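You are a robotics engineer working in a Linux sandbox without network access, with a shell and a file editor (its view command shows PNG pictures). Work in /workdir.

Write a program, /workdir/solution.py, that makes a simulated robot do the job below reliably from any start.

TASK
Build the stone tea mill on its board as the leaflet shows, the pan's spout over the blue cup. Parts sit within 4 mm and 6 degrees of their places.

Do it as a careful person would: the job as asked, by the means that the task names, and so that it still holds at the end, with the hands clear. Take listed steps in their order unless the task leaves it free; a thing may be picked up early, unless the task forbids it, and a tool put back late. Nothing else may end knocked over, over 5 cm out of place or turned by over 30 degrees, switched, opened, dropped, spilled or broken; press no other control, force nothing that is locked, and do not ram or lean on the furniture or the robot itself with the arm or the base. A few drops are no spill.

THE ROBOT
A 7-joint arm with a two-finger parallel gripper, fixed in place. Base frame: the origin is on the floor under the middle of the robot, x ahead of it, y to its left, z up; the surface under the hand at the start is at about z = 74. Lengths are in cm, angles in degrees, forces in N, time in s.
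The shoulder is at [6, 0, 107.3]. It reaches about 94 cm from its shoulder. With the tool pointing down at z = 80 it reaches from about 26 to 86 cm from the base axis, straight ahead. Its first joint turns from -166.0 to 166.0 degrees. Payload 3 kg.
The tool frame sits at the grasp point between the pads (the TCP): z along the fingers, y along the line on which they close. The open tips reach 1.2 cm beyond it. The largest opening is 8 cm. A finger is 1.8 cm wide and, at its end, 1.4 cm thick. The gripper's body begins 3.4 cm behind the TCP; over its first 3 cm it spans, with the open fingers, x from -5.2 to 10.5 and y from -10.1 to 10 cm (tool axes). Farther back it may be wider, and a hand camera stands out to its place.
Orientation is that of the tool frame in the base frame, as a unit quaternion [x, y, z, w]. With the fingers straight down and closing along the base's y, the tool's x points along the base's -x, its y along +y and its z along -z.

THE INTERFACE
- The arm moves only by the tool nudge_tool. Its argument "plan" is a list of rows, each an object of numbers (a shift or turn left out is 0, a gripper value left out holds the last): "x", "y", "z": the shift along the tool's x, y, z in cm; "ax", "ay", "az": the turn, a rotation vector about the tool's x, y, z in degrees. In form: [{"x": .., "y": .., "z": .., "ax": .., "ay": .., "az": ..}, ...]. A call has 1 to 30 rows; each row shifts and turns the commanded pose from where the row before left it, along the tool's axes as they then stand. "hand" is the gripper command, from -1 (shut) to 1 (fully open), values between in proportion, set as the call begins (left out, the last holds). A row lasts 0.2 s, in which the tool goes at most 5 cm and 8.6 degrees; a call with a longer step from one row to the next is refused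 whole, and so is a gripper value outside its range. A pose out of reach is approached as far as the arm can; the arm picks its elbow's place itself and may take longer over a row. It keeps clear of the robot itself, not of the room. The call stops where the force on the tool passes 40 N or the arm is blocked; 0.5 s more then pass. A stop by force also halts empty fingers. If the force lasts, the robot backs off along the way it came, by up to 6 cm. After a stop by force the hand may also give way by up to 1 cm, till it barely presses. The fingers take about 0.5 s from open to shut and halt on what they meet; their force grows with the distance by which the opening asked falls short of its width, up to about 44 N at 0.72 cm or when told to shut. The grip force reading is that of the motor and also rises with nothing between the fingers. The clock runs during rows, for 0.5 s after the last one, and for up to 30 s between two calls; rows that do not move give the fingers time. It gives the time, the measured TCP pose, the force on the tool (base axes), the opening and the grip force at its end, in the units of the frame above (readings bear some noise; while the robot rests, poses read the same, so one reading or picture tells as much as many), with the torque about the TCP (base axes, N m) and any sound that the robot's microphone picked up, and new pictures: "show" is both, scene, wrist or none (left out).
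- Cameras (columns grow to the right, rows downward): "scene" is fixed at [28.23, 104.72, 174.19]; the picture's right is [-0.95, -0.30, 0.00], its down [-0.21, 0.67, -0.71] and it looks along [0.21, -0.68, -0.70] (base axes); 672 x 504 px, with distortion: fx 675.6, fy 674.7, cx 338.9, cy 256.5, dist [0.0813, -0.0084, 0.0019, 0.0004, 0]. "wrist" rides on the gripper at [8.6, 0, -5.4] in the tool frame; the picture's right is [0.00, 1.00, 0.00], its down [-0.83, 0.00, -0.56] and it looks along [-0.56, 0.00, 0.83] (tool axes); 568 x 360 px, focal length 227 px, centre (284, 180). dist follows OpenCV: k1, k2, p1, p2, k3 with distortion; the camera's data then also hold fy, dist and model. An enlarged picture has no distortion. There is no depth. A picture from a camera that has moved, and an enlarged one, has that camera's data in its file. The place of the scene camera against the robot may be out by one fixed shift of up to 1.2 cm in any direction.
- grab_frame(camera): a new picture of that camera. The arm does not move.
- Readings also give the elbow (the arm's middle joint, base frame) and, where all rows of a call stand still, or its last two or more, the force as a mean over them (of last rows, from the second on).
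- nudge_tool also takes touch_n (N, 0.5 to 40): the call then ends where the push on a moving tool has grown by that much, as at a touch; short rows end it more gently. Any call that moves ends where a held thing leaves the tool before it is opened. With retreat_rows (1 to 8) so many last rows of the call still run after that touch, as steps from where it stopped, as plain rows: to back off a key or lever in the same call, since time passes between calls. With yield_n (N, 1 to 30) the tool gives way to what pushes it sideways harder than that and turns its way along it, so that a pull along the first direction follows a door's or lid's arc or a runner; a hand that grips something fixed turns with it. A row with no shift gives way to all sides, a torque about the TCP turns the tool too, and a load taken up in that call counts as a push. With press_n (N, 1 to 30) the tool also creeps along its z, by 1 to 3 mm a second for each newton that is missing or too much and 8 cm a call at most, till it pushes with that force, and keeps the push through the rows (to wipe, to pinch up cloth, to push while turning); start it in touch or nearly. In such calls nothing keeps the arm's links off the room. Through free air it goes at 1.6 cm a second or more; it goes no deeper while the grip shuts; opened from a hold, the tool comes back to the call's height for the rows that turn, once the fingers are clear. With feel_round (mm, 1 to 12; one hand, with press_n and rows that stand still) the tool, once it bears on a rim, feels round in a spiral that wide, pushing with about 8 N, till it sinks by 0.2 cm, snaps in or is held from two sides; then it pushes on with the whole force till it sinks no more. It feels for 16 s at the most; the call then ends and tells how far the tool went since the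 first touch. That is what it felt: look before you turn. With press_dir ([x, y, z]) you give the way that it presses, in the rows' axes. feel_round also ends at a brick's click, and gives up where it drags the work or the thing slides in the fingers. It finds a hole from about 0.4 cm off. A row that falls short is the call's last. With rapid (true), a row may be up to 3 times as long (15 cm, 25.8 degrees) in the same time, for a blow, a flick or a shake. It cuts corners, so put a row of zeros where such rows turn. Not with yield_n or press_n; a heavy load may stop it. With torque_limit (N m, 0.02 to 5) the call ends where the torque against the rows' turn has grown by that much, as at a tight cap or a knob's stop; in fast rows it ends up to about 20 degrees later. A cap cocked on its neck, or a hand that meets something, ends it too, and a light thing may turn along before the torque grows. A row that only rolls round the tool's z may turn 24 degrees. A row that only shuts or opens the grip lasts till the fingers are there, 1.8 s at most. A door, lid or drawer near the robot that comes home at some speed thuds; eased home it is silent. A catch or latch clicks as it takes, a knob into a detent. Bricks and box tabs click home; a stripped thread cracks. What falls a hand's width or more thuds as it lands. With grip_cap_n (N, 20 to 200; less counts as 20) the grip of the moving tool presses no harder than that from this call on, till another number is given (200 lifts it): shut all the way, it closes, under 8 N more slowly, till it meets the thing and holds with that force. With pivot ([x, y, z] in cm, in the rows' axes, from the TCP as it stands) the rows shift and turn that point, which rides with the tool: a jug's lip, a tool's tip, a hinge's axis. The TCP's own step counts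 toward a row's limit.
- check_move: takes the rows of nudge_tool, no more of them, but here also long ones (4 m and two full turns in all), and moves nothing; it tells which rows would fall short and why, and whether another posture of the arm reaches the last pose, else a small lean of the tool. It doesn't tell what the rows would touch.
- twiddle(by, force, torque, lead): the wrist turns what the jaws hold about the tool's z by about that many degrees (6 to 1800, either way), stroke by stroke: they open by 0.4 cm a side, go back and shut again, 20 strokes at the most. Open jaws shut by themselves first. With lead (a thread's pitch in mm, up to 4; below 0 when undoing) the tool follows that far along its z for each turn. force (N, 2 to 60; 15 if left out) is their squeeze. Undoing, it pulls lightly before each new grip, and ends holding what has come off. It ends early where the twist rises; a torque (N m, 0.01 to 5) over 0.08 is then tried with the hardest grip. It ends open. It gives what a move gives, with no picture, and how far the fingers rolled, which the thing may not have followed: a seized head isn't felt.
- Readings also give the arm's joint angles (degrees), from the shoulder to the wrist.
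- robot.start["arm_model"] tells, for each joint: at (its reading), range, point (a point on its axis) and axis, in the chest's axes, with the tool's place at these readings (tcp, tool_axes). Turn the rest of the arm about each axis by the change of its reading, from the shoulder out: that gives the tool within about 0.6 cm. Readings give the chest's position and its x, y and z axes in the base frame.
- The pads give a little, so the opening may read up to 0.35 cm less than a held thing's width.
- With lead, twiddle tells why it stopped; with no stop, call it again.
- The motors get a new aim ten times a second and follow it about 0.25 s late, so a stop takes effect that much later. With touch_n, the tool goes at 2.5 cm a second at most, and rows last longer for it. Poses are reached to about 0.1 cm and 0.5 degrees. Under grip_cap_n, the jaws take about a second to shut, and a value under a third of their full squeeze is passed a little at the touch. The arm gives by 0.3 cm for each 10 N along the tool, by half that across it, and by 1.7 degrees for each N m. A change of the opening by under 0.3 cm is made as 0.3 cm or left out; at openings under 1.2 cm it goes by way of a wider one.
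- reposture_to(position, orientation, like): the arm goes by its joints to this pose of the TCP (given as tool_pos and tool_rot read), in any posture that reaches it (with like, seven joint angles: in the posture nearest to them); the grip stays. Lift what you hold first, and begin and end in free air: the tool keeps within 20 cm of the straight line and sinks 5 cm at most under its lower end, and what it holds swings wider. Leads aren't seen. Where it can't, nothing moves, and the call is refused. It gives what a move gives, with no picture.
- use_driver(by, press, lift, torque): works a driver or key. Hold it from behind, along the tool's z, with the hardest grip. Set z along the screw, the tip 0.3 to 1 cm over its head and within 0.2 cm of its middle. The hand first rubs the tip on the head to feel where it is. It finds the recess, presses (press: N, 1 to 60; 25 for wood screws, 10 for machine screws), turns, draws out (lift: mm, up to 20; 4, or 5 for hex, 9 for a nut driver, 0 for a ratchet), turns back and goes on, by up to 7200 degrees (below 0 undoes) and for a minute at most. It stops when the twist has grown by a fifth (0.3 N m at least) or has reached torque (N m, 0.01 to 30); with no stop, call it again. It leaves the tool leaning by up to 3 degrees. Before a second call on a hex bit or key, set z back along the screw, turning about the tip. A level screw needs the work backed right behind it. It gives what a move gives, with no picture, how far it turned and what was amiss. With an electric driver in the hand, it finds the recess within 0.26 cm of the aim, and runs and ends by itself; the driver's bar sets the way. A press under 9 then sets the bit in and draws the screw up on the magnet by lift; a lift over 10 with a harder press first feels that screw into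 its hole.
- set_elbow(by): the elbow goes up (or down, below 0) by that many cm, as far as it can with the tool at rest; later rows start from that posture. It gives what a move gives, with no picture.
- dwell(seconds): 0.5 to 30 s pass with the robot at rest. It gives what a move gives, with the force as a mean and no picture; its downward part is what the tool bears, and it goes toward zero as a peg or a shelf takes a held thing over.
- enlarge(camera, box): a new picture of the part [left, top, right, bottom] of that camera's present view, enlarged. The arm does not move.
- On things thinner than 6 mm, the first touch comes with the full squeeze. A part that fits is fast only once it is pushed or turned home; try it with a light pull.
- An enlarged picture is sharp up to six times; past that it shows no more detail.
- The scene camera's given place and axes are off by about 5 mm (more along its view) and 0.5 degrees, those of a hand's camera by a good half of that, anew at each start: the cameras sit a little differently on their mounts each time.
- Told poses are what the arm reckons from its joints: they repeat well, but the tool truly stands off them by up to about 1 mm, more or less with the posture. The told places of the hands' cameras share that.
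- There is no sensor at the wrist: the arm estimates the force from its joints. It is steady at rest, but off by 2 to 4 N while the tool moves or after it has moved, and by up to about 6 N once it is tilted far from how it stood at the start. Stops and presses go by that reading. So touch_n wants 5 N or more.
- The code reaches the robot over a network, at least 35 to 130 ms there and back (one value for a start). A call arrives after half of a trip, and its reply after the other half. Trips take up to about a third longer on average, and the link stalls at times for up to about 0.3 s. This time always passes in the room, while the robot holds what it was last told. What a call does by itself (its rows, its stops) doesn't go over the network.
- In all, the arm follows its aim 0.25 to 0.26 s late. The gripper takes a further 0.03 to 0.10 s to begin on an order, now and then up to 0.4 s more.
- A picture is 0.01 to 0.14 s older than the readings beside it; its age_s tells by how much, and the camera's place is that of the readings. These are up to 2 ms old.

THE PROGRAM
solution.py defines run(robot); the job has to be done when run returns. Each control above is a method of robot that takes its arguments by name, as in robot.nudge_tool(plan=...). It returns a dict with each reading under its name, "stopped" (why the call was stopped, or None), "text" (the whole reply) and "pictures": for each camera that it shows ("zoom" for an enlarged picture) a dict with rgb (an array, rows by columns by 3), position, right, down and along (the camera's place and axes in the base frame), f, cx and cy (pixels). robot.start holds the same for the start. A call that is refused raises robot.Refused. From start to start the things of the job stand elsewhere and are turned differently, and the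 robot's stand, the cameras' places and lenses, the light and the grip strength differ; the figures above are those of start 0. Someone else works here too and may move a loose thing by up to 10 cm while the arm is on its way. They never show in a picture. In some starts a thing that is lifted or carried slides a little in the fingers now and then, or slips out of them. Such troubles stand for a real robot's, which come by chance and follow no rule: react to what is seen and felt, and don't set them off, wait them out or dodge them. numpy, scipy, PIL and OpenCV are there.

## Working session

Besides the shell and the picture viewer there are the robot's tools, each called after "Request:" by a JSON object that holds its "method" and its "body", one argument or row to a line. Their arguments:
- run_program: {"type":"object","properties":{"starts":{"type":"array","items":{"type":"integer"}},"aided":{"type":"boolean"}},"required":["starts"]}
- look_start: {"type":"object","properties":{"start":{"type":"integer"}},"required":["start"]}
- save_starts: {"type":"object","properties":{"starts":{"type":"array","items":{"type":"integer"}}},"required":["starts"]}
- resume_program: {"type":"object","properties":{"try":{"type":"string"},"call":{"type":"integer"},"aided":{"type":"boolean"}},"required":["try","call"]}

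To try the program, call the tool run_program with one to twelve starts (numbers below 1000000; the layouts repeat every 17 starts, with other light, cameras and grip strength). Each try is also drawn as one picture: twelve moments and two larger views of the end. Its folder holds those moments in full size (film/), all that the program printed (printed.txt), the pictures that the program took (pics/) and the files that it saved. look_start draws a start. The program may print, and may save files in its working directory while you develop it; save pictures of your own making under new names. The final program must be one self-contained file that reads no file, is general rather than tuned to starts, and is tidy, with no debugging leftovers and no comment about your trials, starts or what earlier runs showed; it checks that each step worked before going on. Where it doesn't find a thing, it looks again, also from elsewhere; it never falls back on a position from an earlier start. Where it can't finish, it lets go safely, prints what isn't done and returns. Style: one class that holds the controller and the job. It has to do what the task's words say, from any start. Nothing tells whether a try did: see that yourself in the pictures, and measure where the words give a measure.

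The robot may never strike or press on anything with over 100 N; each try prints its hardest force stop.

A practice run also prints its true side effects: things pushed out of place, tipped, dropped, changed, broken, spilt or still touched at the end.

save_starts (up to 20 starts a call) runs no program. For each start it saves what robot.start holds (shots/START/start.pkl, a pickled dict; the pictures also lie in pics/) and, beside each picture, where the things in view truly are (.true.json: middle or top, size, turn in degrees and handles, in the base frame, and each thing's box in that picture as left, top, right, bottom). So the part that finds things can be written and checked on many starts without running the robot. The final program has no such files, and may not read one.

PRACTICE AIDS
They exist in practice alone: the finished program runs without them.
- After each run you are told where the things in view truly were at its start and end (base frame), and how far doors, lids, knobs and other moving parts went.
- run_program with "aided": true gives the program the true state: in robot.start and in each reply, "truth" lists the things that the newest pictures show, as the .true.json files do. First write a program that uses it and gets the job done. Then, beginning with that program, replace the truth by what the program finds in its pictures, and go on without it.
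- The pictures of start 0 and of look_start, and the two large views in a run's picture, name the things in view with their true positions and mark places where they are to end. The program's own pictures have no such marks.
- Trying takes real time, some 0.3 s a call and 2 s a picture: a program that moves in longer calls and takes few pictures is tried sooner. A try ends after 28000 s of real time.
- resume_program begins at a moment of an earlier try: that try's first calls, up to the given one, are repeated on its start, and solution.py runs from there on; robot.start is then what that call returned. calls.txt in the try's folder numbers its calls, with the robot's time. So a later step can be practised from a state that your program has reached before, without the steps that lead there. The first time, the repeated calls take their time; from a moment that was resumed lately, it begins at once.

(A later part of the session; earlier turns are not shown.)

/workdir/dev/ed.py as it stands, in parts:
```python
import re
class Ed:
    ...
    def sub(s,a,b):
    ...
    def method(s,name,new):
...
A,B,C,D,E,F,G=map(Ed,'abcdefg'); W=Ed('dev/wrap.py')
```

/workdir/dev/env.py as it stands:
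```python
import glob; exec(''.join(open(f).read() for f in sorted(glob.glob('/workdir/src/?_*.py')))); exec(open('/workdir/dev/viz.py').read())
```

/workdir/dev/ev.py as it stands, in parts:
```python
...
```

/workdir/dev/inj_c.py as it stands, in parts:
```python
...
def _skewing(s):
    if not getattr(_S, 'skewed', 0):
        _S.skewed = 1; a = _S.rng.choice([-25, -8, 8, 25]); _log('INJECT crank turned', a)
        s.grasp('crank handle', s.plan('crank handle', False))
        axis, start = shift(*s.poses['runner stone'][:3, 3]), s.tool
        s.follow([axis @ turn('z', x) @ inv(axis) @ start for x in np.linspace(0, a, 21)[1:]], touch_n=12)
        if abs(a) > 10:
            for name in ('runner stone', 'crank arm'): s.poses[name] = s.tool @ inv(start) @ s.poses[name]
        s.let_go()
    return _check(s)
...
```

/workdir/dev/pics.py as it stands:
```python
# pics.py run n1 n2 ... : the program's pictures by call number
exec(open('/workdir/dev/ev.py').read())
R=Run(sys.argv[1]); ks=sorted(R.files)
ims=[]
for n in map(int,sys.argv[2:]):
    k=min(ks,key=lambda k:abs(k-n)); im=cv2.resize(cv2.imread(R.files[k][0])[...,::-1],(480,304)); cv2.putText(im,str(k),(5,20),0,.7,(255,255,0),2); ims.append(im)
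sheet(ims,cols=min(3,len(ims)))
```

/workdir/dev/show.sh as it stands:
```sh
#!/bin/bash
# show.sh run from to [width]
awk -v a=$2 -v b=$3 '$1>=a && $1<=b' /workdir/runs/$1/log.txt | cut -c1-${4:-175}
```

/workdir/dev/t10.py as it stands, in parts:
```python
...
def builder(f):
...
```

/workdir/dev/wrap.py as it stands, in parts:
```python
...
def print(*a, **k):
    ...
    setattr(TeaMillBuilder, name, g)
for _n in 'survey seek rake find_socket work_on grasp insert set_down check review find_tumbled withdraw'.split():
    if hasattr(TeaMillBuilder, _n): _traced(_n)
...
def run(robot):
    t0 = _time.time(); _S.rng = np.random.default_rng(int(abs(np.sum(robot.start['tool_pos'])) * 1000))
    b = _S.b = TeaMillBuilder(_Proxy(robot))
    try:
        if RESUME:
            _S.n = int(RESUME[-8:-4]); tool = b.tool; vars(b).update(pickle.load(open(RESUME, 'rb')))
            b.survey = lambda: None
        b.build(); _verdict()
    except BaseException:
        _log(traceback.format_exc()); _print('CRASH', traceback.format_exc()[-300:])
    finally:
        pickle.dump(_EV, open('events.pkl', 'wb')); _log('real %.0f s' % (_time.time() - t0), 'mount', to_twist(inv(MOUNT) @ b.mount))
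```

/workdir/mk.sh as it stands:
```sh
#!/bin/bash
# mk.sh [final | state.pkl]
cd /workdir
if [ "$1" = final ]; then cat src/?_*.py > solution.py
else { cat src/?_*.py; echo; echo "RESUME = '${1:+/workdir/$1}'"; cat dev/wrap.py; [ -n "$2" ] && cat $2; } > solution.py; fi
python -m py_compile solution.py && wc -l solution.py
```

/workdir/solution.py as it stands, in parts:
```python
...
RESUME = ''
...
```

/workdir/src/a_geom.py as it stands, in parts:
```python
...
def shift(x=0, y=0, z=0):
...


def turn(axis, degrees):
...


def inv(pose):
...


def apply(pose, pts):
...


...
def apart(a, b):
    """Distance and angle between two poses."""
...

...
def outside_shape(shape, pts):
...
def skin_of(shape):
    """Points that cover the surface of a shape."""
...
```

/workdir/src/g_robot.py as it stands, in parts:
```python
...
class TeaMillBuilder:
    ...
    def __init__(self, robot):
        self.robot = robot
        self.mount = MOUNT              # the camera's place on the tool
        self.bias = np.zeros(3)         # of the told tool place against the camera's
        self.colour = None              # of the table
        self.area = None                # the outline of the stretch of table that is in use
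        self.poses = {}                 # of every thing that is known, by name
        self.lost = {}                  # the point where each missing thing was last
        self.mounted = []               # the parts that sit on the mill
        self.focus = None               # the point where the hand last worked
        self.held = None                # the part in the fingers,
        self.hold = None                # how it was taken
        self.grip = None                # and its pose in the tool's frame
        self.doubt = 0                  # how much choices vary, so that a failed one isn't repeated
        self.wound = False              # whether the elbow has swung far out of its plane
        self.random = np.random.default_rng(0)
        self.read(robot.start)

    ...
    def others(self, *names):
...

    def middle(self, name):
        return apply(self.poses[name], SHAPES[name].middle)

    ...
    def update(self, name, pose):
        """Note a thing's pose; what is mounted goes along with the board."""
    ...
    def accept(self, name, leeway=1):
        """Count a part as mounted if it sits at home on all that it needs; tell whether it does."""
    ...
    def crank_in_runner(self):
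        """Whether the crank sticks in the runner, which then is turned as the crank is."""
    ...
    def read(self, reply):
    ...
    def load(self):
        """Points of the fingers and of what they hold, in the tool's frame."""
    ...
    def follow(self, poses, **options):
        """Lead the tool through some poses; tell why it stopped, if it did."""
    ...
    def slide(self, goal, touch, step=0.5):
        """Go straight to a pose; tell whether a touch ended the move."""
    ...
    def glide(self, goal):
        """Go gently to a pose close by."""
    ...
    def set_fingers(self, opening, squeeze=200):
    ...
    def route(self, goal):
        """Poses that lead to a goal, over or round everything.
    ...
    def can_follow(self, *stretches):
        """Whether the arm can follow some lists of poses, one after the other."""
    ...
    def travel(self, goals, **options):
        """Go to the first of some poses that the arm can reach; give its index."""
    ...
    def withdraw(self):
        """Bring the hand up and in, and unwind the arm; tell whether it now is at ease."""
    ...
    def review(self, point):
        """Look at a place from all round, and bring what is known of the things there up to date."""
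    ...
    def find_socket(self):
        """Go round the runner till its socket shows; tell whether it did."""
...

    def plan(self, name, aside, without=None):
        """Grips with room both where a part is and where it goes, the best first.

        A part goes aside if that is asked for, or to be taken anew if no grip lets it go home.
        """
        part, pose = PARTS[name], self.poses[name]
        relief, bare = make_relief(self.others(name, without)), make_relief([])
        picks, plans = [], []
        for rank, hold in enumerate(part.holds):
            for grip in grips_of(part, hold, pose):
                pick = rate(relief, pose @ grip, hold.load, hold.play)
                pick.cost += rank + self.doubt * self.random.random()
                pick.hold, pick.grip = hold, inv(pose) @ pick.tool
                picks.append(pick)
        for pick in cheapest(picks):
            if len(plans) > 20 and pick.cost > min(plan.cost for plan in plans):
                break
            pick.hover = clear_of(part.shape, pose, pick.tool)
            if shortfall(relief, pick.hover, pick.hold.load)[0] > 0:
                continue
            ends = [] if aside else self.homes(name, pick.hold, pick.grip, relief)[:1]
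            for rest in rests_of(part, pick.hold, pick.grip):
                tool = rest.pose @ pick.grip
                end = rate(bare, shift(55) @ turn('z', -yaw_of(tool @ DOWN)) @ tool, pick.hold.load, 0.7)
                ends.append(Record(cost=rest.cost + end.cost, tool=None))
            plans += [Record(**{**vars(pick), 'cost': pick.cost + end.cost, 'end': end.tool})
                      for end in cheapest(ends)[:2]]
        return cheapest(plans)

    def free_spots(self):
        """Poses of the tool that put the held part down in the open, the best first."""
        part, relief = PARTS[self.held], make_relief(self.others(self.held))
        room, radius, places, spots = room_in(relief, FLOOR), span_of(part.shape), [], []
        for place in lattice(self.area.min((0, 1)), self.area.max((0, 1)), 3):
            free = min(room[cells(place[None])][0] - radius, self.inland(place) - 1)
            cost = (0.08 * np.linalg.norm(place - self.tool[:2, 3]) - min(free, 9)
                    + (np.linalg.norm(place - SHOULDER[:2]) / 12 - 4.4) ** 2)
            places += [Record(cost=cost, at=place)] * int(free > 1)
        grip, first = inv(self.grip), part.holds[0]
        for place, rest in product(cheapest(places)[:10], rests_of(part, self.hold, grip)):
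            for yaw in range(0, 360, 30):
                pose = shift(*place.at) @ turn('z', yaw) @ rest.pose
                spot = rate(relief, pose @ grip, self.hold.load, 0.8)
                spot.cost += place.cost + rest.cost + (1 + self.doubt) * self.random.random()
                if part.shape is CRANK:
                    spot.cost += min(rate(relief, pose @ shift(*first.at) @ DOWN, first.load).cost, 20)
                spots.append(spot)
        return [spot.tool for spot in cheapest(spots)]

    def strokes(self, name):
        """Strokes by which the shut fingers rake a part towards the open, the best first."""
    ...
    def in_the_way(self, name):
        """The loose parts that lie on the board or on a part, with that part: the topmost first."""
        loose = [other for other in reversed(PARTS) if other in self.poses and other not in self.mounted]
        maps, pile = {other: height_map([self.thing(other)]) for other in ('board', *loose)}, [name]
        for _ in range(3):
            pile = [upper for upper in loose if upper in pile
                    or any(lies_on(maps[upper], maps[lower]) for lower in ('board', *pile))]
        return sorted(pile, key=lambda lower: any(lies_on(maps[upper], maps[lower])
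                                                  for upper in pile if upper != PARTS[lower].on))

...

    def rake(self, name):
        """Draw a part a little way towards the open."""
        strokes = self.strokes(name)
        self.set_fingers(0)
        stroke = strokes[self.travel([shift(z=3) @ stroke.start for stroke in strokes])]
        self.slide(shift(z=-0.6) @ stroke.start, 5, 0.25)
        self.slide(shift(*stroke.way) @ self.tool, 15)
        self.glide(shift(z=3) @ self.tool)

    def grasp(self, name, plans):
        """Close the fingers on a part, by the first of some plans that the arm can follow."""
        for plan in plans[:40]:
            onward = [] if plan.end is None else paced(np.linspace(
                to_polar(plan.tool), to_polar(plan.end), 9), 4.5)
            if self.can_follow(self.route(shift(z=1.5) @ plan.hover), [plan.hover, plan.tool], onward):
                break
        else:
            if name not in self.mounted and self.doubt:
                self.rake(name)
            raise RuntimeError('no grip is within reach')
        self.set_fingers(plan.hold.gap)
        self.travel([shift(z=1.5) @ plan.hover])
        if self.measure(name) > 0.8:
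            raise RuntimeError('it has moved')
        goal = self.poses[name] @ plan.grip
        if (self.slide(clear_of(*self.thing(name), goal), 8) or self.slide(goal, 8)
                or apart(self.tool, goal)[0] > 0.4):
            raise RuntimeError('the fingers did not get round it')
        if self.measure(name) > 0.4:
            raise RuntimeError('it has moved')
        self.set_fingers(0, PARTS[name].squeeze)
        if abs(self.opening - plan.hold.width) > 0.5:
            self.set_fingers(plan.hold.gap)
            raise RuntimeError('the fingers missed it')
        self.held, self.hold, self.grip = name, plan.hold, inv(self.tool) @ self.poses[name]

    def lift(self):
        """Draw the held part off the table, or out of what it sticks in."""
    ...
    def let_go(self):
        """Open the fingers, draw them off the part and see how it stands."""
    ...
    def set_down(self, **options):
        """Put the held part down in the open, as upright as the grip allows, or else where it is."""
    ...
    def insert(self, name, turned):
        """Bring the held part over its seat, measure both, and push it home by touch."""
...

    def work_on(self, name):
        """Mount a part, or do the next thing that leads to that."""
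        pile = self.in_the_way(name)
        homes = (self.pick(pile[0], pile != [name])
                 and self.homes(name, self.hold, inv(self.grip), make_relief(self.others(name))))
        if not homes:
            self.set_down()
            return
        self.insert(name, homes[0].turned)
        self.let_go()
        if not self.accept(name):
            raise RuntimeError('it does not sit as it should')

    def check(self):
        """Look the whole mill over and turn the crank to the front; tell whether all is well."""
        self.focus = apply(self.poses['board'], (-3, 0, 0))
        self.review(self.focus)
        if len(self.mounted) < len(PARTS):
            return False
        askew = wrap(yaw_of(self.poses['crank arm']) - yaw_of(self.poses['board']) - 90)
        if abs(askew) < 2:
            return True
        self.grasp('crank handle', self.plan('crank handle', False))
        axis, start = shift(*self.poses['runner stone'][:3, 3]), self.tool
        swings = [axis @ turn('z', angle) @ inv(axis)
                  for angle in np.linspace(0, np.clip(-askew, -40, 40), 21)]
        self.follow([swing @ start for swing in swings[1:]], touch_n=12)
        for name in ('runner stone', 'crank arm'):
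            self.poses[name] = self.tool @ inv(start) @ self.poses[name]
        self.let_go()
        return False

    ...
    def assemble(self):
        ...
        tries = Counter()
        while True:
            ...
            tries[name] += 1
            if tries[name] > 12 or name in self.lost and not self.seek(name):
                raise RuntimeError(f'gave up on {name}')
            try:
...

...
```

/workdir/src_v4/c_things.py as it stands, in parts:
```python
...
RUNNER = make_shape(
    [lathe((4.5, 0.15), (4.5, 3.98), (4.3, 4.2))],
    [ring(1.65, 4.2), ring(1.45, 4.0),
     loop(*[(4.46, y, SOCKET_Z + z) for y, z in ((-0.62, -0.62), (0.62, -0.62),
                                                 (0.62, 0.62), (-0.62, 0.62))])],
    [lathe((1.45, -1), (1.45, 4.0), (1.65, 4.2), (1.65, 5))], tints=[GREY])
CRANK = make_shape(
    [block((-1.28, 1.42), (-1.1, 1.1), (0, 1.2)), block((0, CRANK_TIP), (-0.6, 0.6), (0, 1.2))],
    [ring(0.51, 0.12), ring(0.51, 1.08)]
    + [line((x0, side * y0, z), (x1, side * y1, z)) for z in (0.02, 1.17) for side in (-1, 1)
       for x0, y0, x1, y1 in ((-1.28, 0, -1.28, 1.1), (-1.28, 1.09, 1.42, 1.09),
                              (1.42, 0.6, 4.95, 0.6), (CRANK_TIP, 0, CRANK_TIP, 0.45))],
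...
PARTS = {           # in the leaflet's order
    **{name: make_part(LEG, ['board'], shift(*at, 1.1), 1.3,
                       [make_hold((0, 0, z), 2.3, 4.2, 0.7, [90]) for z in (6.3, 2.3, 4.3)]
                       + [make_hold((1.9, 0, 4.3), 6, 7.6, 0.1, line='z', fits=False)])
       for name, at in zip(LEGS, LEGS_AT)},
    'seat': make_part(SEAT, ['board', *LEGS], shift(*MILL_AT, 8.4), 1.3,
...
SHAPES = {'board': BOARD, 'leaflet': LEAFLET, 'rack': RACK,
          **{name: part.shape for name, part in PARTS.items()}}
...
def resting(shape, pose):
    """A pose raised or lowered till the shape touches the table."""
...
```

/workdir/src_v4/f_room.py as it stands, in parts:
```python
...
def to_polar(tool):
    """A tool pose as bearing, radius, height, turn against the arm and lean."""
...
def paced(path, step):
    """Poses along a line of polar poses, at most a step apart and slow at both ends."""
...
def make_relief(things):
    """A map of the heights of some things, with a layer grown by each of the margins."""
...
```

View /workdir/m2.png

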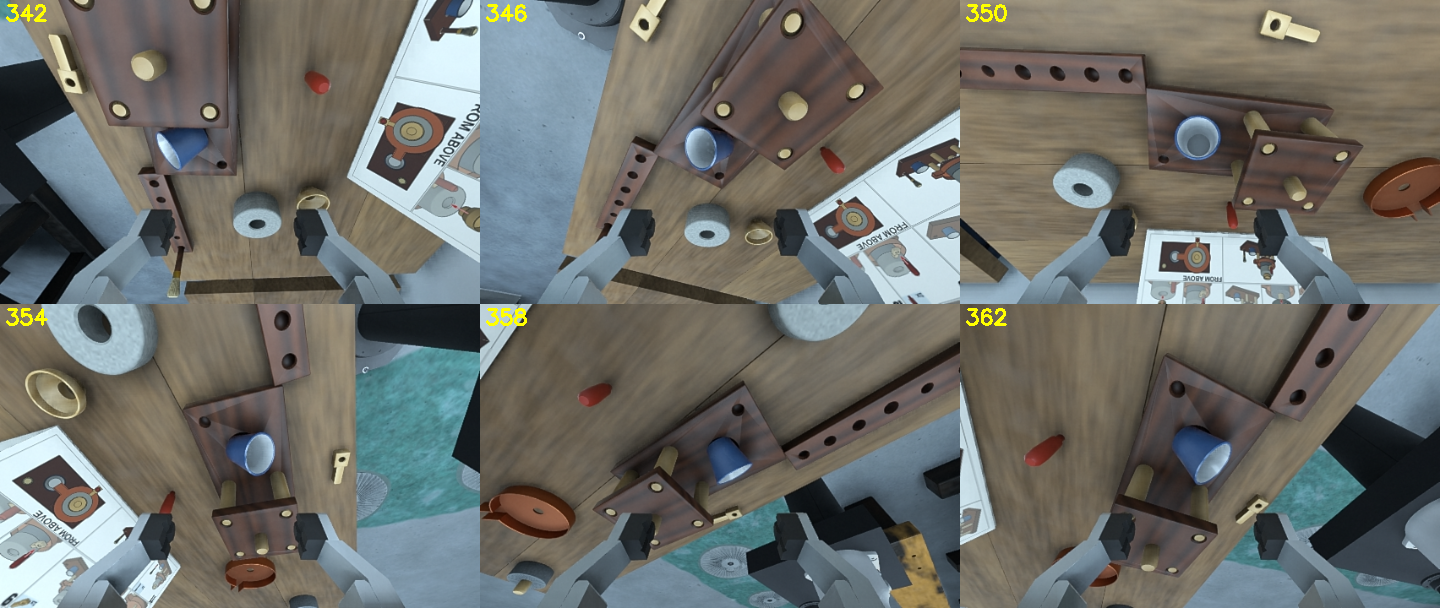

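View /workdir/m.png

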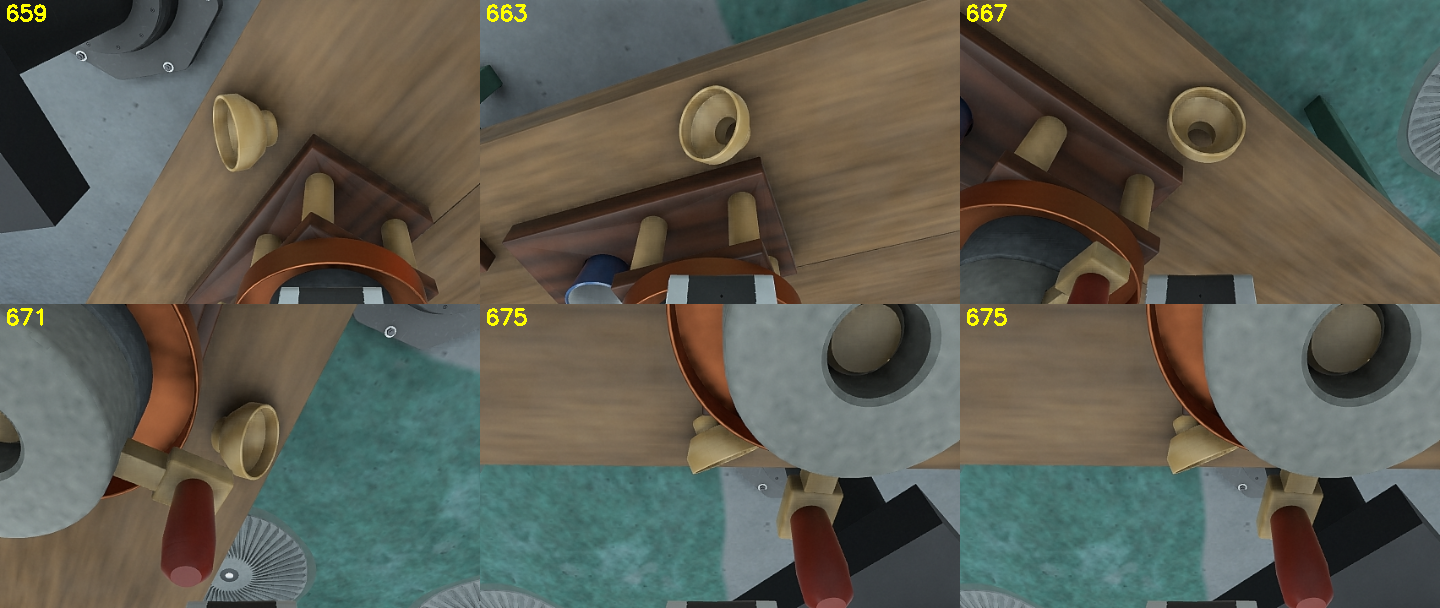

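```bash
cd /workdir && python dev/pics.py 028_start38 581 604 609 612 617 620; dev/show.sh 028_start38 649 720 170 | grep -vE "fit0|fit (BOARD|LEAFLET|RACK|PAN|CUP|BRUSH|LEG|SEAT|BED|HANDLE|CRANK|RUNNER)" | head -50; cat dev/t10.py | head -40
```

```text
649     search HOPPER q 0.38 merit 0.29 [ 8.57 42.36 75.37] yaw 9 lean 9 | vs truth [-0.03 -0.84 -0.63] tilt 58 2s
649     search HOPPER q 0.77 merit 0.49 [ 8.62 43.05 76.06] yaw 64 lean 58 | vs truth [ 0.02 -0.15  0.06] tilt 58 2s
649     fit HOPPER q 0.70 n 1526 moved 0.02/2.2 lean 58.0 | vs truth [ 0.02 -0.15  0.05] tilt 58
649    fit HOPPER q 0.55 n 1654 moved 0.08/0.3 lean 58.1 | vs truth [ 0.03 -0.18  0.12] tilt 58
649    mounted 12 lost []
649  work_on hopper t=770
649   grasp hopper t=770
649    rake hopper t=770
650     nudge 1 {'hand': -1.0, 'grip_cap_n': 200} pos [ 5.97 42.38 92.18] F [ 0.4 -0.2 -0.7] w 0.0 31.4 
653     nudge 14 {'touch_n': 5} pos [ 8.59 43.16 80.84] F [-0.6  0.7  1.2] w 0.0 30.7 
654     nudge 10 {'touch_n': 15} pos [ 8.28 43.16 80.86] F [0.  1.5 0.5] w 0.0 31.7 
655  PRINT hopper: no grip is within reach
655  set_down t=788
655  review [ 8.63 43.02 76.11] t=788
675   fit HOPPER q 0.57 n 2934 moved 0.23/2.5 lean 58.2 | vs truth [ 0.02 -0.13  0.06] tilt 58
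675   mounted 12 lost []
675  work_on hopper t=802
675   withdraw t=802
678    joints [81.9, -14.8, 0.2, 135.1, -0.2, 59.9, 0.2]
678   grasp hopper t=812
678    rake hopper t=812
679     nudge 1 {'hand': -1.0, 'grip_cap_n': 200} pos [ 12.36  45.53 107.03] F [-1.   0.5 -0.5] w 0.0 31.4 
682     nudge 15 {'touch_n': 5} pos [ 8.38 43.41 80.81] F [-1.4  0.7  3.4] w 0.0 30.9 
683     nudge 11 {'touch_n': 15} pos [ 8.06 43.42 80.83] F [-0.7  1.4  2.8] w 0.0 30.6 
684  PRINT hopper: no grip is within reach
684  set_down t=828
684  review [ 8.42 43.07 76.06] t=828
704   fit HOPPER q 0.59 n 2962 moved 0.02/0.4 lean 57.9 | vs truth [ 0.02 -0.15  0.05] tilt 58
704   mounted 12 lost []
704  work_on hopper t=842
704   withdraw t=842
707    joints [82.0, -14.8, 0.2, 135.0, 0.2, 59.9, 0.0]
707   grasp hopper t=853
707    rake hopper t=853
708     nudge 1 {'hand': -1.0, 'grip_cap_n': 200} pos [ 12.17  45.59 107.02] F [-1.   1.3  0.5] w 0.0 30.7 
711     nudge 15 {'touch_n': 5} pos [ 8.44 43.38 80.85] F [1.2 1.  2. ] w 0.0 31.2 
712     nudge 11 {'touch_n': 15} pos [ 8.11 43.36 80.87] F [1.4 1.  1.5] w 0.0 31.3 
713  PRINT hopper: no grip is within reach
713  set_down t=869
713  review [ 8.42 43.05 76.05] t=869
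exec(open('/workdir/dev/env.py').read())
import sys
def builder(f):
    b=TeaMillBuilder.__new__(TeaMillBuilder); vars(b).update(dict(doubt=0,lost={},hold=None)); vars(b).update(pickle.load(open(f,'rb')))
    if getattr(b,'area',None) is None: b.area=cv2.convexHull(np.vstack([apply(p,skin_of(s))[:,:2] for s,p in b.others()]).astype(np.float32))
    return b
if __name__=='__main__' and sys.argv[0].endswith('t10.py'):
  for run in sys.argv[1:]:
    fs=sorted(glob.glob(f'/workdir/runs/{run}/state_*.pkl')); area=builder(fs[0]).area
    for f in fs:
        b=builder(f); b.area=area
        if b.held: continue
        name=next(n for n in PARTS if n not in b.mounted); t=time.time(); pile=b.in_the_way(name); P=b.plan(name,False); t1=time.time()
        if not P: print(f[-7:],name,'NONE'); continue
        p=P[0]; b.held,b.hold,b.grip,b.tool,b.opening=name,p.hold,inv(p.grip),shift(z=3)@p.tool,p.hold.width
        r=b.route(shift(z=3)@p.end) if p.end is not None else []; t2=time.time(); sp=b.free_spots()
        print(f[-7:],name,pile,len(P),'cost %.1f'%p.cost,p.hold.at,to_polar(p.tool).round(0),None if p.end is None else to_polar(p.end).round(0),'rows',len(r),'spots',len(sp),'%.1f %.1f %.1f s'%(t1-t,t2-t1,time.time()-t2))
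```

View /workdir/m.png

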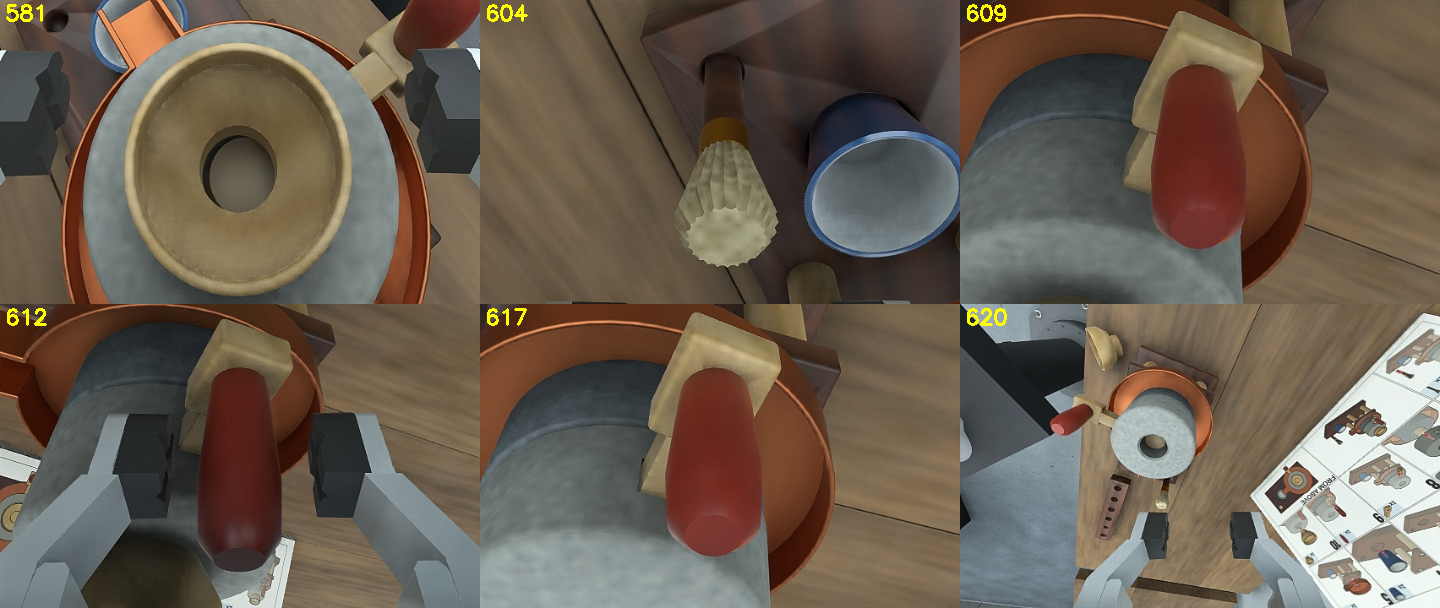

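```bash
cd /workdir && cat dev/env.py && cat > dev/t21.py <<'EOF'
# share of fallen parts round the mill for which no grip is planned
exec(open('/workdir/dev/t10.py').read().split("if __name__")[0])
import time
np.set_printoptions(precision=1,suppress=True,linewidth=200)
REST={'leg 4':[90],'cup':[80,80,0],'crank arm':[0],'crank handle':[87],'hopper':[57,57,57,180,0],'brush':[87],'bed stone':[0],'runner stone':[0],'seat':[0],'pan':[0]}
rng=np.random.default_rng(1)
for name in sys.argv[1:] or REST:
    dead=[];n=0;ts=0;rk=0
    for run in ('028_start34','028_start35','028_start36','028_start40'):
        fs=sorted(glob.glob(f'/workdir/runs/{run}/state_*.pkl'))
        f=next(f for f in fs if next(n for n in PARTS if n not in builder(f).mounted)==name and name in builder(f).poses)
        k=0
        while k<10:
            b=builder(f); b.doubt=0; sh=SHAPES[name]; lean=rng.choice(REST[name]); B=b.poses['board']
            at=rng.uniform((-22,-13),(16,15)); pose=resting(sh,B@shift(*at)@turn('z',rng.uniform(0,360))@turn('y',lean)@shift(*-sh.middle))
            if abs(at[0])<11 and abs(at[1])<5.5: pose=shift(z=2.4)@pose
            pts=apply(pose,skin_of(sh))
            if min(outside_shape(s,apply(inv(p),pts)).min() for s,p in b.others(name))<-0.12: continue
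            k+=1;n+=1; b.poses[name]=pose; t=time.time(); P=b.plan(name,False); ts+=time.time()-t
            if not P:
                S=b.strokes(name); rk+=bool(S); dead.append((*at.round().astype(int).tolist(),int(lean),'r'*bool(S)))
    print(name,'dead',len(dead),'of',n,'with stroke',rk,'%.1fs'%(ts/n),dead,flush=True)
EOF
(python dev/t21.py "leg 4" cup "crank arm" "crank handle" seat > /tmp/a.txt &  python dev/t21.py hopper brush "bed stone" "runner stone" pan > /tmp/b.txt; wait); cat /tmp/a.txt /tmp/b.txt
```

```text
import glob; exec(''.join(open(f).read() for f in sorted(glob.glob('/workdir/src/?_*.py')))); exec(open('/workdir/dev/viz.py').read())
leg 4 dead 3 of 40 with stroke 3 0.3s [(-8, 0, 90, 'r'), (-8, 1, 90, 'r'), (-2, 0, 90, 'r')]
cup dead 12 of 40 with stroke 8 0.3s [(0, -11, 80, 'r'), (0, 10, 80, 'r'), (-2, 0, 80, ''), (-14, 9, 80, 'r'), (-16, 4, 80, ''), (-7, -9, 80, 'r'), (5, -2, 80, 'r'), (-8, 0, 0, ''), (-19, -3, 80, 'r'), (-6, 2, 80, ''), (-13, -10, 80, 'r'), (2, -3, 80, 'r')]
crank arm dead 6 of 40 with stroke 5 0.1s [(6, 10, 0, 'r'), (1, 5, 0, ''), (9, -5, 0, 'r'), (4, 11, 0, 'r'), (2, 3, 0, 'r'), (-13, 9, 0, 'r')]
crank handle dead 15 of 40 with stroke 8 0.1s [(-9, -8, 87, ''), (-5, -5, 87, ''), (6, -3, 87, ''), (-14, 6, 87, 'r'), (4, 5, 87, 'r'), (-15, -5, 87, 'r'), (-8, -13, 87, ''), (-9, -9, 87, 'r'), (4, -4, 87, 'r'), (0, 15, 87, ''), (-4, 5, 87, ''), (3, -10, 87, 'r'), (7, 5, 87, 'r'), (4, -4, 87, 'r'), (-7, -9, 87, '')]
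seat dead 0 of 40 with stroke 0 0.4s []
hopper dead 12 of 40 with stroke 10 0.3s [(-4, 14, 57, 'r'), (10, -5, 57, 'r'), (2, 10, 180, 'r'), (-7, -13, 180, 'r'), (11, 5, 57, 'r'), (-8, 0, 57, ''), (-3, 9, 57, 'r'), (2, -2, 57, ''), (9, 5, 57, 'r'), (4, 3, 0, 'r'), (-11, -10, 180, 'r'), (3, 4, 57, 'r')]
brush dead 17 of 40 with stroke 10 0.1s [(-1, 1, 87, ''), (0, 14, 87, 'r'), (0, -11, 87, 'r'), (2, -12, 87, 'r'), (-3, 2, 87, ''), (-10, -8, 87, 'r'), (9, 10, 87, 'r'), (-5, 5, 87, ''), (-1, -1, 87, ''), (15, 6, 87, 'r'), (-7, 4, 87, ''), (-11, 10, 87, 'r'), (15, 5, 87, 'r'), (-1, -2, 87, ''), (-6, 0, 87, ''), (-15, -10, 87, 'r'), (-14, -8, 87, 'r')]
bed stone dead 0 of 40 with stroke 0 0.4s []
runner stone dead 0 of 40 with stroke 0 0.4s []
pan dead 0 of 40 with stroke 0 0.6s []
```

```bash
cd /workdir && cat > /tmp/e2.py <<'EOF'
exec(open('/workdir/dev/ed.py').read())
G.sub("    def plan(self, name, aside, without=None):", "    def plan(self, name, aside, *without):")
G.sub("make_relief(self.others(name, without)), make_relief([])", "make_relief(self.others(name, *without)), make_relief([])")
G.sub("""        self.doubt = 0                  # how much choices vary, so that a failed one isn't repeated
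""","""        self.doubt = 0                  # how much choices vary, so that a failed one isn't repeated
        self.cramped = Counter()        # how often the hand has found no room at each part
""")
G.sub('''    def free_spots(self):
''','''    def first_feasible(self, plans):
        """The first of some plans that the arm can follow, or None."""
        for plan in plans[:40]:
            onward = [] if plan.end is None else paced(np.linspace(
                to_polar(plan.tool), to_polar(plan.end), 9), 4.5)
            approach = self.route(shift(z=1.5) @ plan.hover)
            if self.can_follow(approach, [plan.hover, plan.tool], onward):
                return plan
        return None

    def free_spots(self):
''')
G.method('rake', '''
    def rake(self, name):
        """Draw a part a little way towards the open; tell whether there was a way to do so."""
        for stroke in self.strokes(name)[:40]:
            over = shift(z=3) @ stroke.start
            if self.can_follow(self.route(over), [stroke.start, shift(*stroke.way) @ stroke.start]):
                self.set_fingers(0)
                self.travel([over])
                self.slide(shift(z=-0.6) @ stroke.start, 5, 0.25)
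                self.slide(shift(*stroke.way) @ self.tool, 15)
                self.glide(shift(z=3) @ self.tool)
                self.review(self.middle(name) + stroke.way / 2)
                return True
        return False
''')
G.sub('''    def grasp(self, name, plans):
        """Close the fingers on a part, by the first of some plans that the arm can follow."""
        for plan in plans[:40]:
            onward = [] if plan.end is None else paced(np.linspace(
                to_polar(plan.tool), to_polar(plan.end), 9), 4.5)
            if self.can_follow(self.route(shift(z=1.5) @ plan.hover), [plan.hover, plan.tool], onward):
                break
        else:
            if name not in self.mounted and self.doubt:
                self.rake(name)
            raise RuntimeError('no grip is within reach')
''','''    def grasp(self, name, aside):
        """Close the fingers on a part; tell whether there was room for that."""
        self.focus = self.middle(name)
        if self.wound:
            self.withdraw()
        plan = self.first_feasible(self.plan(name, aside))
        if plan is None:
            return False
''')
G.sub('''        self.held, self.hold, self.grip = name, plan.hold, inv(self.tool) @ self.poses[name]
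''','''        self.held, self.hold, self.grip = name, plan.hold, inv(self.tool) @ self.poses[name]
        return True
''')
G.method('pick', '''
    def clear_away(self, name):
        """Put a part in the open; tell whether there was room to take it."""
        if not self.grasp(name, True):
            return False
        self.lift()
        self.set_down()
        return True

    def make_room(self, name):
        """Clear a neighbour of a part away, rake the part, or take the mill down as far as needed."""
        self.cramped[name] += 1
        near = sorted((other for other in self.loose() if other != name),
                      key=lambda other: np.linalg.norm(self.middle(other) - self.middle(name)))
        if (any(self.plan(name, True, other) and self.clear_away(other) for other in near[:4])
                or self.cramped[name] % 4 and self.rake(name)):
            return
        if self.plan(name, True, *self.mounted):
            while self.mounted and self.clear_away(self.mounted.pop()):
                if self.clear_away(name):
                    return
        raise RuntimeError('the hand has no room')
''')
G.method('work_on', '''
    def work_on(self, name):
        """Mount a part, or do the next thing that leads to that."""
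        pile = self.in_the_way(name)
        name, aside = pile[0], pile != [name]
        self.focus = self.middle(name)
        if SHAPES[name] is RUNNER and not aside:
            aside = not self.find_socket()
        if SHAPES[name] is CRANK and self.doubt and not aside and not self.crank_in_runner():
            self.find_socket()
        if not self.grasp(name, aside):
            self.make_room(name)
            return
        self.lift()
        homes = [] if aside else self.homes(name, self.hold, inv(self.grip),
                                            make_relief(self.others(name)))
        if not homes:
            self.set_down()
            return
        self.insert(name, homes[0].turned)
        self.let_go()
        if not self.accept(name):
            raise RuntimeError('it does not sit as it should')
''')
G.sub("""        self.grasp('crank handle', self.plan('crank handle', False))
""","""        if not self.grasp('crank handle', False):
            raise RuntimeError('the hand has no room')
""")
G.sub("""        loose = [other for other in reversed(PARTS) if other in self.poses and other not in self.mounted]
        maps, pile""","""        loose = self.loose()[::-1]
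        maps, pile""")
G.sub('''    def middle(self, name):
''','''    def loose(self):
        return [name for name in PARTS if name in self.poses and name not in self.mounted]

    def middle(self, name):
''')
W.sub("'survey seek rake find_socket","'survey seek rake make_room clear_away find_socket")
W.sub("vars(b).update(pickle.load(open(RESUME, 'rb')))","vars(b).update(pickle.load(open(RESUME, 'rb'))); b.tool = tool @ shift(); b.read(robot.start)")
for f in ('b','c'):
    X=Ed('dev/inj_%s.py'%f); X.sub("s.grasp('crank handle', s.plan('crank handle', False))","s.grasp('crank handle', False)")
X=Ed('dev/t21.py'); X.sub("S=b.strokes(name); rk+=bool(S); dead.append((*at.round().astype(int).tolist(),int(lean),'r'*bool(S)))",
"S=b.strokes(name); rk+=bool(S); dg=next((i for i in range(1,len(b.mounted)+1) if b.plan(name,True,*b.mounted[-i:])),'X'); dead.append('%d,%d l%d %s%s'%(*at,lean,'r'*bool(S),dg))")
EOF
python /tmp/e2.py && ./mk.sh && (python dev/t21.py "leg 4" cup "crank arm" "crank handle"  > /tmp/a.txt &  python dev/t21.py hopper brush > /tmp/b.txt; wait); cat /tmp/a.txt /tmp/b.txt
```

```text
1756 solution.py
leg 4 dead 3 of 40 with stroke 3 0.2s ['-8,0 l90 r2', '-7,1 l90 r1', '-1,0 l90 r1']
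cup dead 12 of 40 with stroke 8 0.3s ['0,-11 l80 rX', '0,9 l80 r5', '-2,0 l80 3', '-13,8 l80 rX', '-15,4 l80 X', '-7,-9 l80 rX', '5,-1 l80 r3', '-7,0 l0 1', '-18,-2 l80 r2', '-5,1 l80 4', '-13,-10 l80 rX', '2,-3 l80 r1']
crank arm dead 6 of 40 with stroke 5 0.1s ['5,10 l0 r9', '0,4 l0 5', '8,-5 l0 r4', '4,11 l0 r5', '1,3 l0 r4', '-12,9 l0 r5']
crank handle dead 15 of 40 with stroke 8 0.1s ['-8,-7 l87 X', '-5,-5 l87 8', '5,-3 l87 5', '-13,6 l87 r9', '3,5 l87 r5', '-15,-4 l87 rX', '-8,-12 l87 1', '-9,-9 l87 r7', '4,-3 l87 r5', '0,14 l87 6', '-4,4 l87 9', '3,-9 l87 rX', '6,4 l87 r5', '3,-4 l87 r5', '-6,-8 l87 7']
hopper dead 12 of 40 with stroke 10 0.3s ['-3,14 l57 r10', '9,-5 l57 r7', '2,9 l180 r7', '-6,-12 l180 r2', '10,4 l57 r6', '-8,0 l57 10', '-2,8 l57 r5', '2,-2 l57 9', '8,4 l57 r6', '3,2 l0 r5', '-11,-10 l180 r5', '2,3 l57 r5']
brush dead 17 of 40 with stroke 10 0.1s ['0,0 l87 10', '0,14 l87 r8', '0,-11 l87 r9', '2,-11 l87 r10', '-3,1 l87 11', '-10,-8 l87 rX', '9,9 l87 r7', '-5,4 l87 11', '-1,-1 l87 11', '14,6 l87 rX', '-7,4 l87 11', '-10,9 l87 r8', '14,5 l87 rX', '-1,-1 l87 10', '-6,0 l87 10', '-14,-10 l87 r8', '-13,-8 l87 r8']
```

```bash
cd /workdir && cat > /tmp/e3.py <<'EOF'
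exec(open('/workdir/dev/ed.py').read())
G.method('make_room', '''
    def make_room(self, name):
        """Free a cramped part: move it or a neighbour, rake it, or take the mill down to it."""
        def has_room_without(*others):
            return self.first_feasible(self.plan(name, True, *others))

        self.cramped[name] += 1
        near = sorted((other for other in self.loose() if other != name),
                      key=lambda other: np.linalg.norm(self.middle(other) - self.middle(name)))
        if (self.clear_away(name)
                or any(has_room_without(other) and self.clear_away(other) for other in near[:4])
                or self.cramped[name] % 4 and self.rake(name)):
            return
        if has_room_without(*self.mounted):
            while self.mounted and self.clear_away(self.mounted.pop()):
                if self.clear_away(name):
                    return
        raise RuntimeError('the hand has no room')
''')
G.sub("tries[name] > 12","tries[name] > 15")
W.sub("""            _S.n = int(RESUME[-8:-4]); tool = b.tool; vars(b).update(pickle.load(open(RESUME, 'rb'))); b.tool = tool @ shift(); b.read(robot.start)""",
"""            f = min(('/workdir/' + f.replace('/workdir/', '') for f in RESUME.split(',')), key=lambda f: apart(pickle.load(open(f, 'rb'))['tool'], b.tool)[0])
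            _S.n = int(f[-8:-4]); vars(b).update(pickle.load(open(f, 'rb'))); b.read(robot.start)""")
EOF
python /tmp/e3.py && ./mk.sh runs/028_start33/state_0371.pkl,runs/028_start38/state_0649.pkl
```

```text
1761 solution.py
```

Request:
{"method": "resume_program", "body": {
  "try": "028_start33",
  "call": 371,
  "aided": true
}}

```text
start 33: the program ran to its end; ended at 910 s after 341 calls; force stops 0; side effects: none; picture: runs/029_start33/film.png
truly, at the start (base frame, cm): mill leg middle [67.2, -1.5, 78.3], turned -130.0 degrees; mill leg middle [52.6, -2.8, 78.3], turned 94.0 degrees; mill leg middle [52.4, -18.8, 78.3], turned -152.0 degrees; mill leg middle [63.6, 5.4, 78.3], turned -178.0 degrees; powder cup middle [68.6, 55.9, 76.5], turned 89.0 degrees; mill seat middle [48.4, 40.4, 75.8], turned -85.0 degrees; copper pan middle [66.2, 40.4, 75.1], turned 45.0 degrees; bed stone middle [55.0, 65.4, 76.9], turned 64.0 degrees; runner stone middle [62.8, -17.9, 76.1], turned -89.0 degrees; crank arm middle [40.6, 10.5, 74.6], turned -102.0 degrees; crank handle middle [70.2, 7.0, 76.8], turned -167.0 degrees; hopper middle [72.6, -14.0, 75.8], turned 165.0 degrees; mill brush middle [46.0, -24.0, 79.7], turned -90.0 degrees; peg rack middle [46.0, -14.0, 75.0], turned -90.0 degrees; mill board middle [52.5, 14.3, 75.2], turned -90.0 degrees
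truly, at the end (base frame, cm): mill leg middle [51.6, 15.6, 79.4], turned -40.0 degrees; mill leg middle [59.5, 14.8, 79.4], turned 117.0 degrees; mill leg middle [50.7, 7.6, 79.4], turned -105.0 degrees; mill leg middle [58.7, 6.8, 79.4], turned 8.0 degrees; powder cup middle [54.0, 0.5, 77.4], turned 128.0 degrees; mill seat middle [55.2, 11.2, 84.2], turned -96.0 degrees; copper pan middle [55.1, 9.7, 84.9], turned -96.0 degrees; bed stone middle [55.2, 11.2, 87.0], turned 18.0 degrees; runner stone middle [55.3, 11.1, 89.5], turned 175.0 degrees; crank arm middle [49.6, 11.7, 89.3], turned 174.0 degrees; crank handle middle [47.6, 11.9, 91.4], turned -146.0 degrees; hopper middle [55.3, 11.1, 92.2], turned -170.0 degrees; mill brush middle [57.8, -4.8, 80.0], turned 157.0 degrees; mill board middle [54.6, 5.5, 75.2], turned -96.0 degrees; peg rack middle [45.4, -18.4, 75.0], turned -91.0 degrees
[632] brush: the brush is not where it was
[710] The tea mill is built.
```

Request:
{"method": "resume_program", "body": {
  "try": "028_start38",
  "call": 649,
  "aided": true
}}

```text
start 38: the program ran to its end; ended at 1037 s after 222 calls; force stops 0; side effects: none; picture: runs/030_start38/film.png
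truly, at the start (base frame, cm): mill leg middle [34.2, 60.8, 78.3], turned 148.0 degrees; mill leg middle [33.8, 51.0, 78.3], turned 56.0 degrees; mill leg middle [54.4, 45.0, 78.3], turned 136.0 degrees; mill leg middle [42.4, 52.4, 78.3], turned -171.0 degrees; powder cup middle [-6.7, 78.7, 76.5], turned 142.0 degrees; mill seat middle [0.8, 59.0, 75.8], turned -31.0 degrees; copper pan middle [16.3, 69.7, 75.1], turned 75.0 degrees; bed stone middle [-12.9, 68.2, 76.9], turned -132.0 degrees; runner stone middle [42.0, 31.1, 76.1], turned -110.0 degrees; crank arm middle [40.1, 47.2, 74.6], turned 114.0 degrees; crank handle middle [49.8, 38.2, 76.8], turned -51.0 degrees; hopper middle [62.0, 44.6, 75.8], turned 133.0 degrees; mill brush middle [45.8, 11.7, 79.7], turned -49.0 degrees; mill board middle [23.5, 43.7, 75.2], turned -45.0 degrees
truly, at the end (base frame, cm): mill leg middle [19.5, 42.1, 79.4], turned 164.0 degrees; mill leg middle [13.8, 47.7, 79.4], turned -100.0 degrees; mill leg middle [19.5, 53.4, 79.4], turned 77.0 degrees; mill leg middle [25.1, 47.7, 79.4], turned -54.0 degrees; powder cup middle [27.1, 40.1, 77.4], turned 87.0 degrees; mill seat middle [19.5, 47.7, 84.2], turned -45.0 degrees; copper pan middle [20.5, 46.8, 84.9], turned -44.0 degrees; bed stone middle [19.5, 47.8, 87.0], turned -166.0 degrees; runner stone middle [19.5, 47.9, 89.5], turned -138.0 degrees; crank arm middle [15.4, 44.0, 89.3], turned -136.0 degrees; crank handle middle [13.9, 42.6, 91.4], turned -48.0 degrees; hopper middle [19.5, 47.9, 92.2], turned -61.0 degrees; mill brush middle [33.5, 39.6, 80.0], turned -3.0 degrees; mill board middle [23.5, 43.7, 75.2], turned -45.0 degrees; peg rack middle [39.2, 19.2, 75.0], turned -49.0 degrees
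[869] The tea mill is built.
```

```bash
cd /workdir && for r in 029_start33 030_start38; do echo == $r; grep -E "work_on|make_room|clear_away|rake|PRINT|VERDICT|check |SOUND|mounted|hold " runs/$r/log.txt | cut -c1-150 | head -60; done
```

```text
== 029_start33
371  work_on cup t=0
371   make_room cup t=0
371    clear_away cup t=0
371    rake cup t=0
372    clear_away seat t=0
381      hold (0, 0, 3) polar [13. 50. 85. 31. -0.  0.] j1 9
390    clear_away cup t=490
399      hold (0, 0, 4.3) polar [ 1. 46. 79. -6. 10. 16.] j1 2
408  work_on seat t=516
417    hold (0, 0, 3) polar [38. 53. 77. 22.  0.  0.] j1 25
431  work_on cup t=545
440    hold (0, 0, 4.3) polar [17. 69. 78. 12. -0. 20.] j1 16
454  work_on pan t=575
464    hold (0, 6.68, 2.05) polar [34. 64. 76. 92.  0.  0.] j1 14
478  work_on bed stone t=609
487    hold (0, 0, 4.75) polar [ 53.  82.  79.  31.   0. -20.] j1 34
502  work_on runner stone t=641
520    hold (0, 2.8, 3.9) polar [-18.  62.  78.  89.  -0.  -0.] j1 -46
534  work_on crank arm t=680
543    hold (1.97, 0, 0.6) polar [ 17.  36.  75. -29.   0.  -0.] j1 1
552  work_on crank arm t=705
564    hold (0, 0, 1.5) polar [32. 57. 75. 89.  0.  0.] j1 -1
578  work_on crank handle t=739
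587    hold (0, 0, 3.8) polar [  6.  64.  78. 127.   0. -10.] j1 -24
601  work_on hopper t=768
613    hold (0, 0, 3.1) polar [-12.  68.  77.  32.   0.  -0.] j1 -7
627  work_on brush t=805
632  PRINT brush: the brush is not where it was
664   mounted 12 lost []
664  work_on brush t=846
676    hold (0, 0, 7.3) polar [-37.  49.  82. 135.  -1.  -2.] j1 -30
690  check t=887
710    mounted 13 lost []
710  PRINT The tea mill is built.
712  VERDICT 13 max 0.23 []
== 030_start38
649  work_on hopper t=0
649   make_room hopper t=0
649    clear_away hopper t=0
649    rake hopper t=0
651    clear_away brush t=0
660      hold (0, 0, 7.3) polar [55. 48. 82. 60. -0. -0.] j1 84
669    clear_away hopper t=797
669    clear_away crank handle t=797
678      hold (0, 0, 3.8) polar [80. 43. 92. -6. -2. -2.] j1 119
687    clear_away hopper t=819
687    clear_away crank arm t=819
696      hold (0, 0, 1.5) polar [ 80.  44.  90. -41.   1.  -3.] j1 125
705    clear_away hopper t=843
715      hold (0, 0, 3.1) polar [ 87.  42.  77. 165.  -4.  57.] j1 125
724  work_on crank arm t=872
733    hold (0, 0, 1.5) polar [79. 69. 75. 40. -0.  0.] j1 83
747  work_on crank handle t=900
756    hold (0, 0, 3.8) polar [93. 61. 78. 37. -0. -0.] j1 93
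770  work_on hopper t=926
779    hold (0, 0, 3.1) polar [97. 73. 77.  3.  0. -0.] j1 98
793  work_on brush t=952
802    hold (0, 0, 7.3) polar [40. 54. 81. 20. -0.  0.] j1 56
816  check t=976
836    mounted 13 lost []
845    hold (0, 0, 3.8) polar [ 80.  43.  93. -10.  -1.  -2.] j1 94
849  check t=1014
869    mounted 13 lost []
869  PRINT The tea mill is built.
871  VERDICT 13 max 0.33 ['leg 0.07 y0 t180', 'leg 0.07 y0 t180', 'runner 0.15 y-3 t0', 'handle 0.33 y0 t2']
```

```bash
cd /workdir && awk 'length>100 {printf "%s:%d:%s\n", substr(FILENAME,5,1), FNR, $0}' src/?_*.py; python -m pyflakes --version 2>/dev/null; cat dev/t16.py
```

```text
c:40:    [lathe((0.735, -1), (0.735, 1.24), (0.89, 1.4), (0.89, 2), at=at) for at in CORNERS], tints=[DARK])
e:49:    """Poses round a place, likeliest first, where the tint fits a shape that stands on the table."""
e:96:        index = (middles[:, None] + body @ rots.as_matrix().transpose(0, 2, 1) - corner) / cell + 0.5
e:113:        steps = random.normal(0, spread, (len(parents), 6)) * (np.arange(len(parents)) % 20 > 0)[:, None]
f:11:    return np.array([heading(arm), np.hypot(*arm), tool[2, 3], wrap(yaw - heading(arm), -135), *lean])
f:26:    return [from_polar([np.interp(share * spent[-1], spent, column) for column in np.transpose(path)])
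g:151:                return 1 + 0.1 * max(rise, 0) + 50 * (not within_reach(shift(z=max(rise, 0)) @ pose))
g:160:            least = np.minimum(np.maximum.accumulate(least), np.maximum.accumulate(least[::-1])[::-1])
g:233:        """Bring the camera to a side of a point, counted from the robot's; tell whether it got there."""
g:333:                    views += [self.snap(box) for box in (None, [14, 0, 298, 180], [270, 0, 554, 180])]
g:362:        """Look at a place from all round, and bring what is known of the things there up to date."""
g:385:        A mounted part under one that is sound and in its place needs no more than its turn measured.
g:461:                end = rate(bare, shift(55) @ turn('z', -yaw_of(tool @ DOWN)) @ tool, pick.hold.load, 0.7)
g:493:                    spot.cost += min(rate(relief, pose @ shift(*first.at) @ DOWN, first.load).cost, 20)
g:509:                bite = heights[cells(point + np.outer((0.1, 0.2, 0.3), way))].max() - point[2] - rise
g:584:        if part.on in self.poses and misfit(part, pose, self.home_of(self.held))[:2].max() < part.entry:
g:598:        """Put the held part down in the open, as upright as the grip allows, or else where it is."""
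exec(open('/workdir/dev/ev.py').read().split("if __name__")[0])
import os
np.set_printoptions(precision=2,suppress=True,linewidth=200)
for d in sorted(glob.glob('/workdir/runs/0[12][0-9]_*')):
    if not os.path.exists(d+'/log.txt') or 'mill is built' not in open(d+'/log.txt').read(): continue
    ev=pickle.load(open(d+'/events.pkl','rb')); F=[e for e in ev if e[0]=='fit']; T={}
    for e in F[-40:]:
        for t in e[-1]: T[t['name']]=t
    if 'mill board' not in T: continue
    B=shift(*T['mill board']['centre'][:2],TABLE)@turn('z',T['mill board']['yaw'])
    W={'mill seat': (-5.75, 0, 10.2),'bed stone': (-5.75, 0, 13.05),'runner stone': (-5.75, 0, 15.5), 'crank arm': (-5.75, -5.45, 15.4), 'crank handle': (-5.75, -7.42, 17.6), 'hopper': (-5.75, 0, 18.2)}
    print(d[-11:],*[(apply(inv(B),T[n]['centre'])-w) for n,w in W.items() if n in T],*[int(wrap(T[n]['yaw']-T['mill board']['yaw']+90*(n!='copper pan'))) for n in ('copper pan','runner stone','crank arm')])
```

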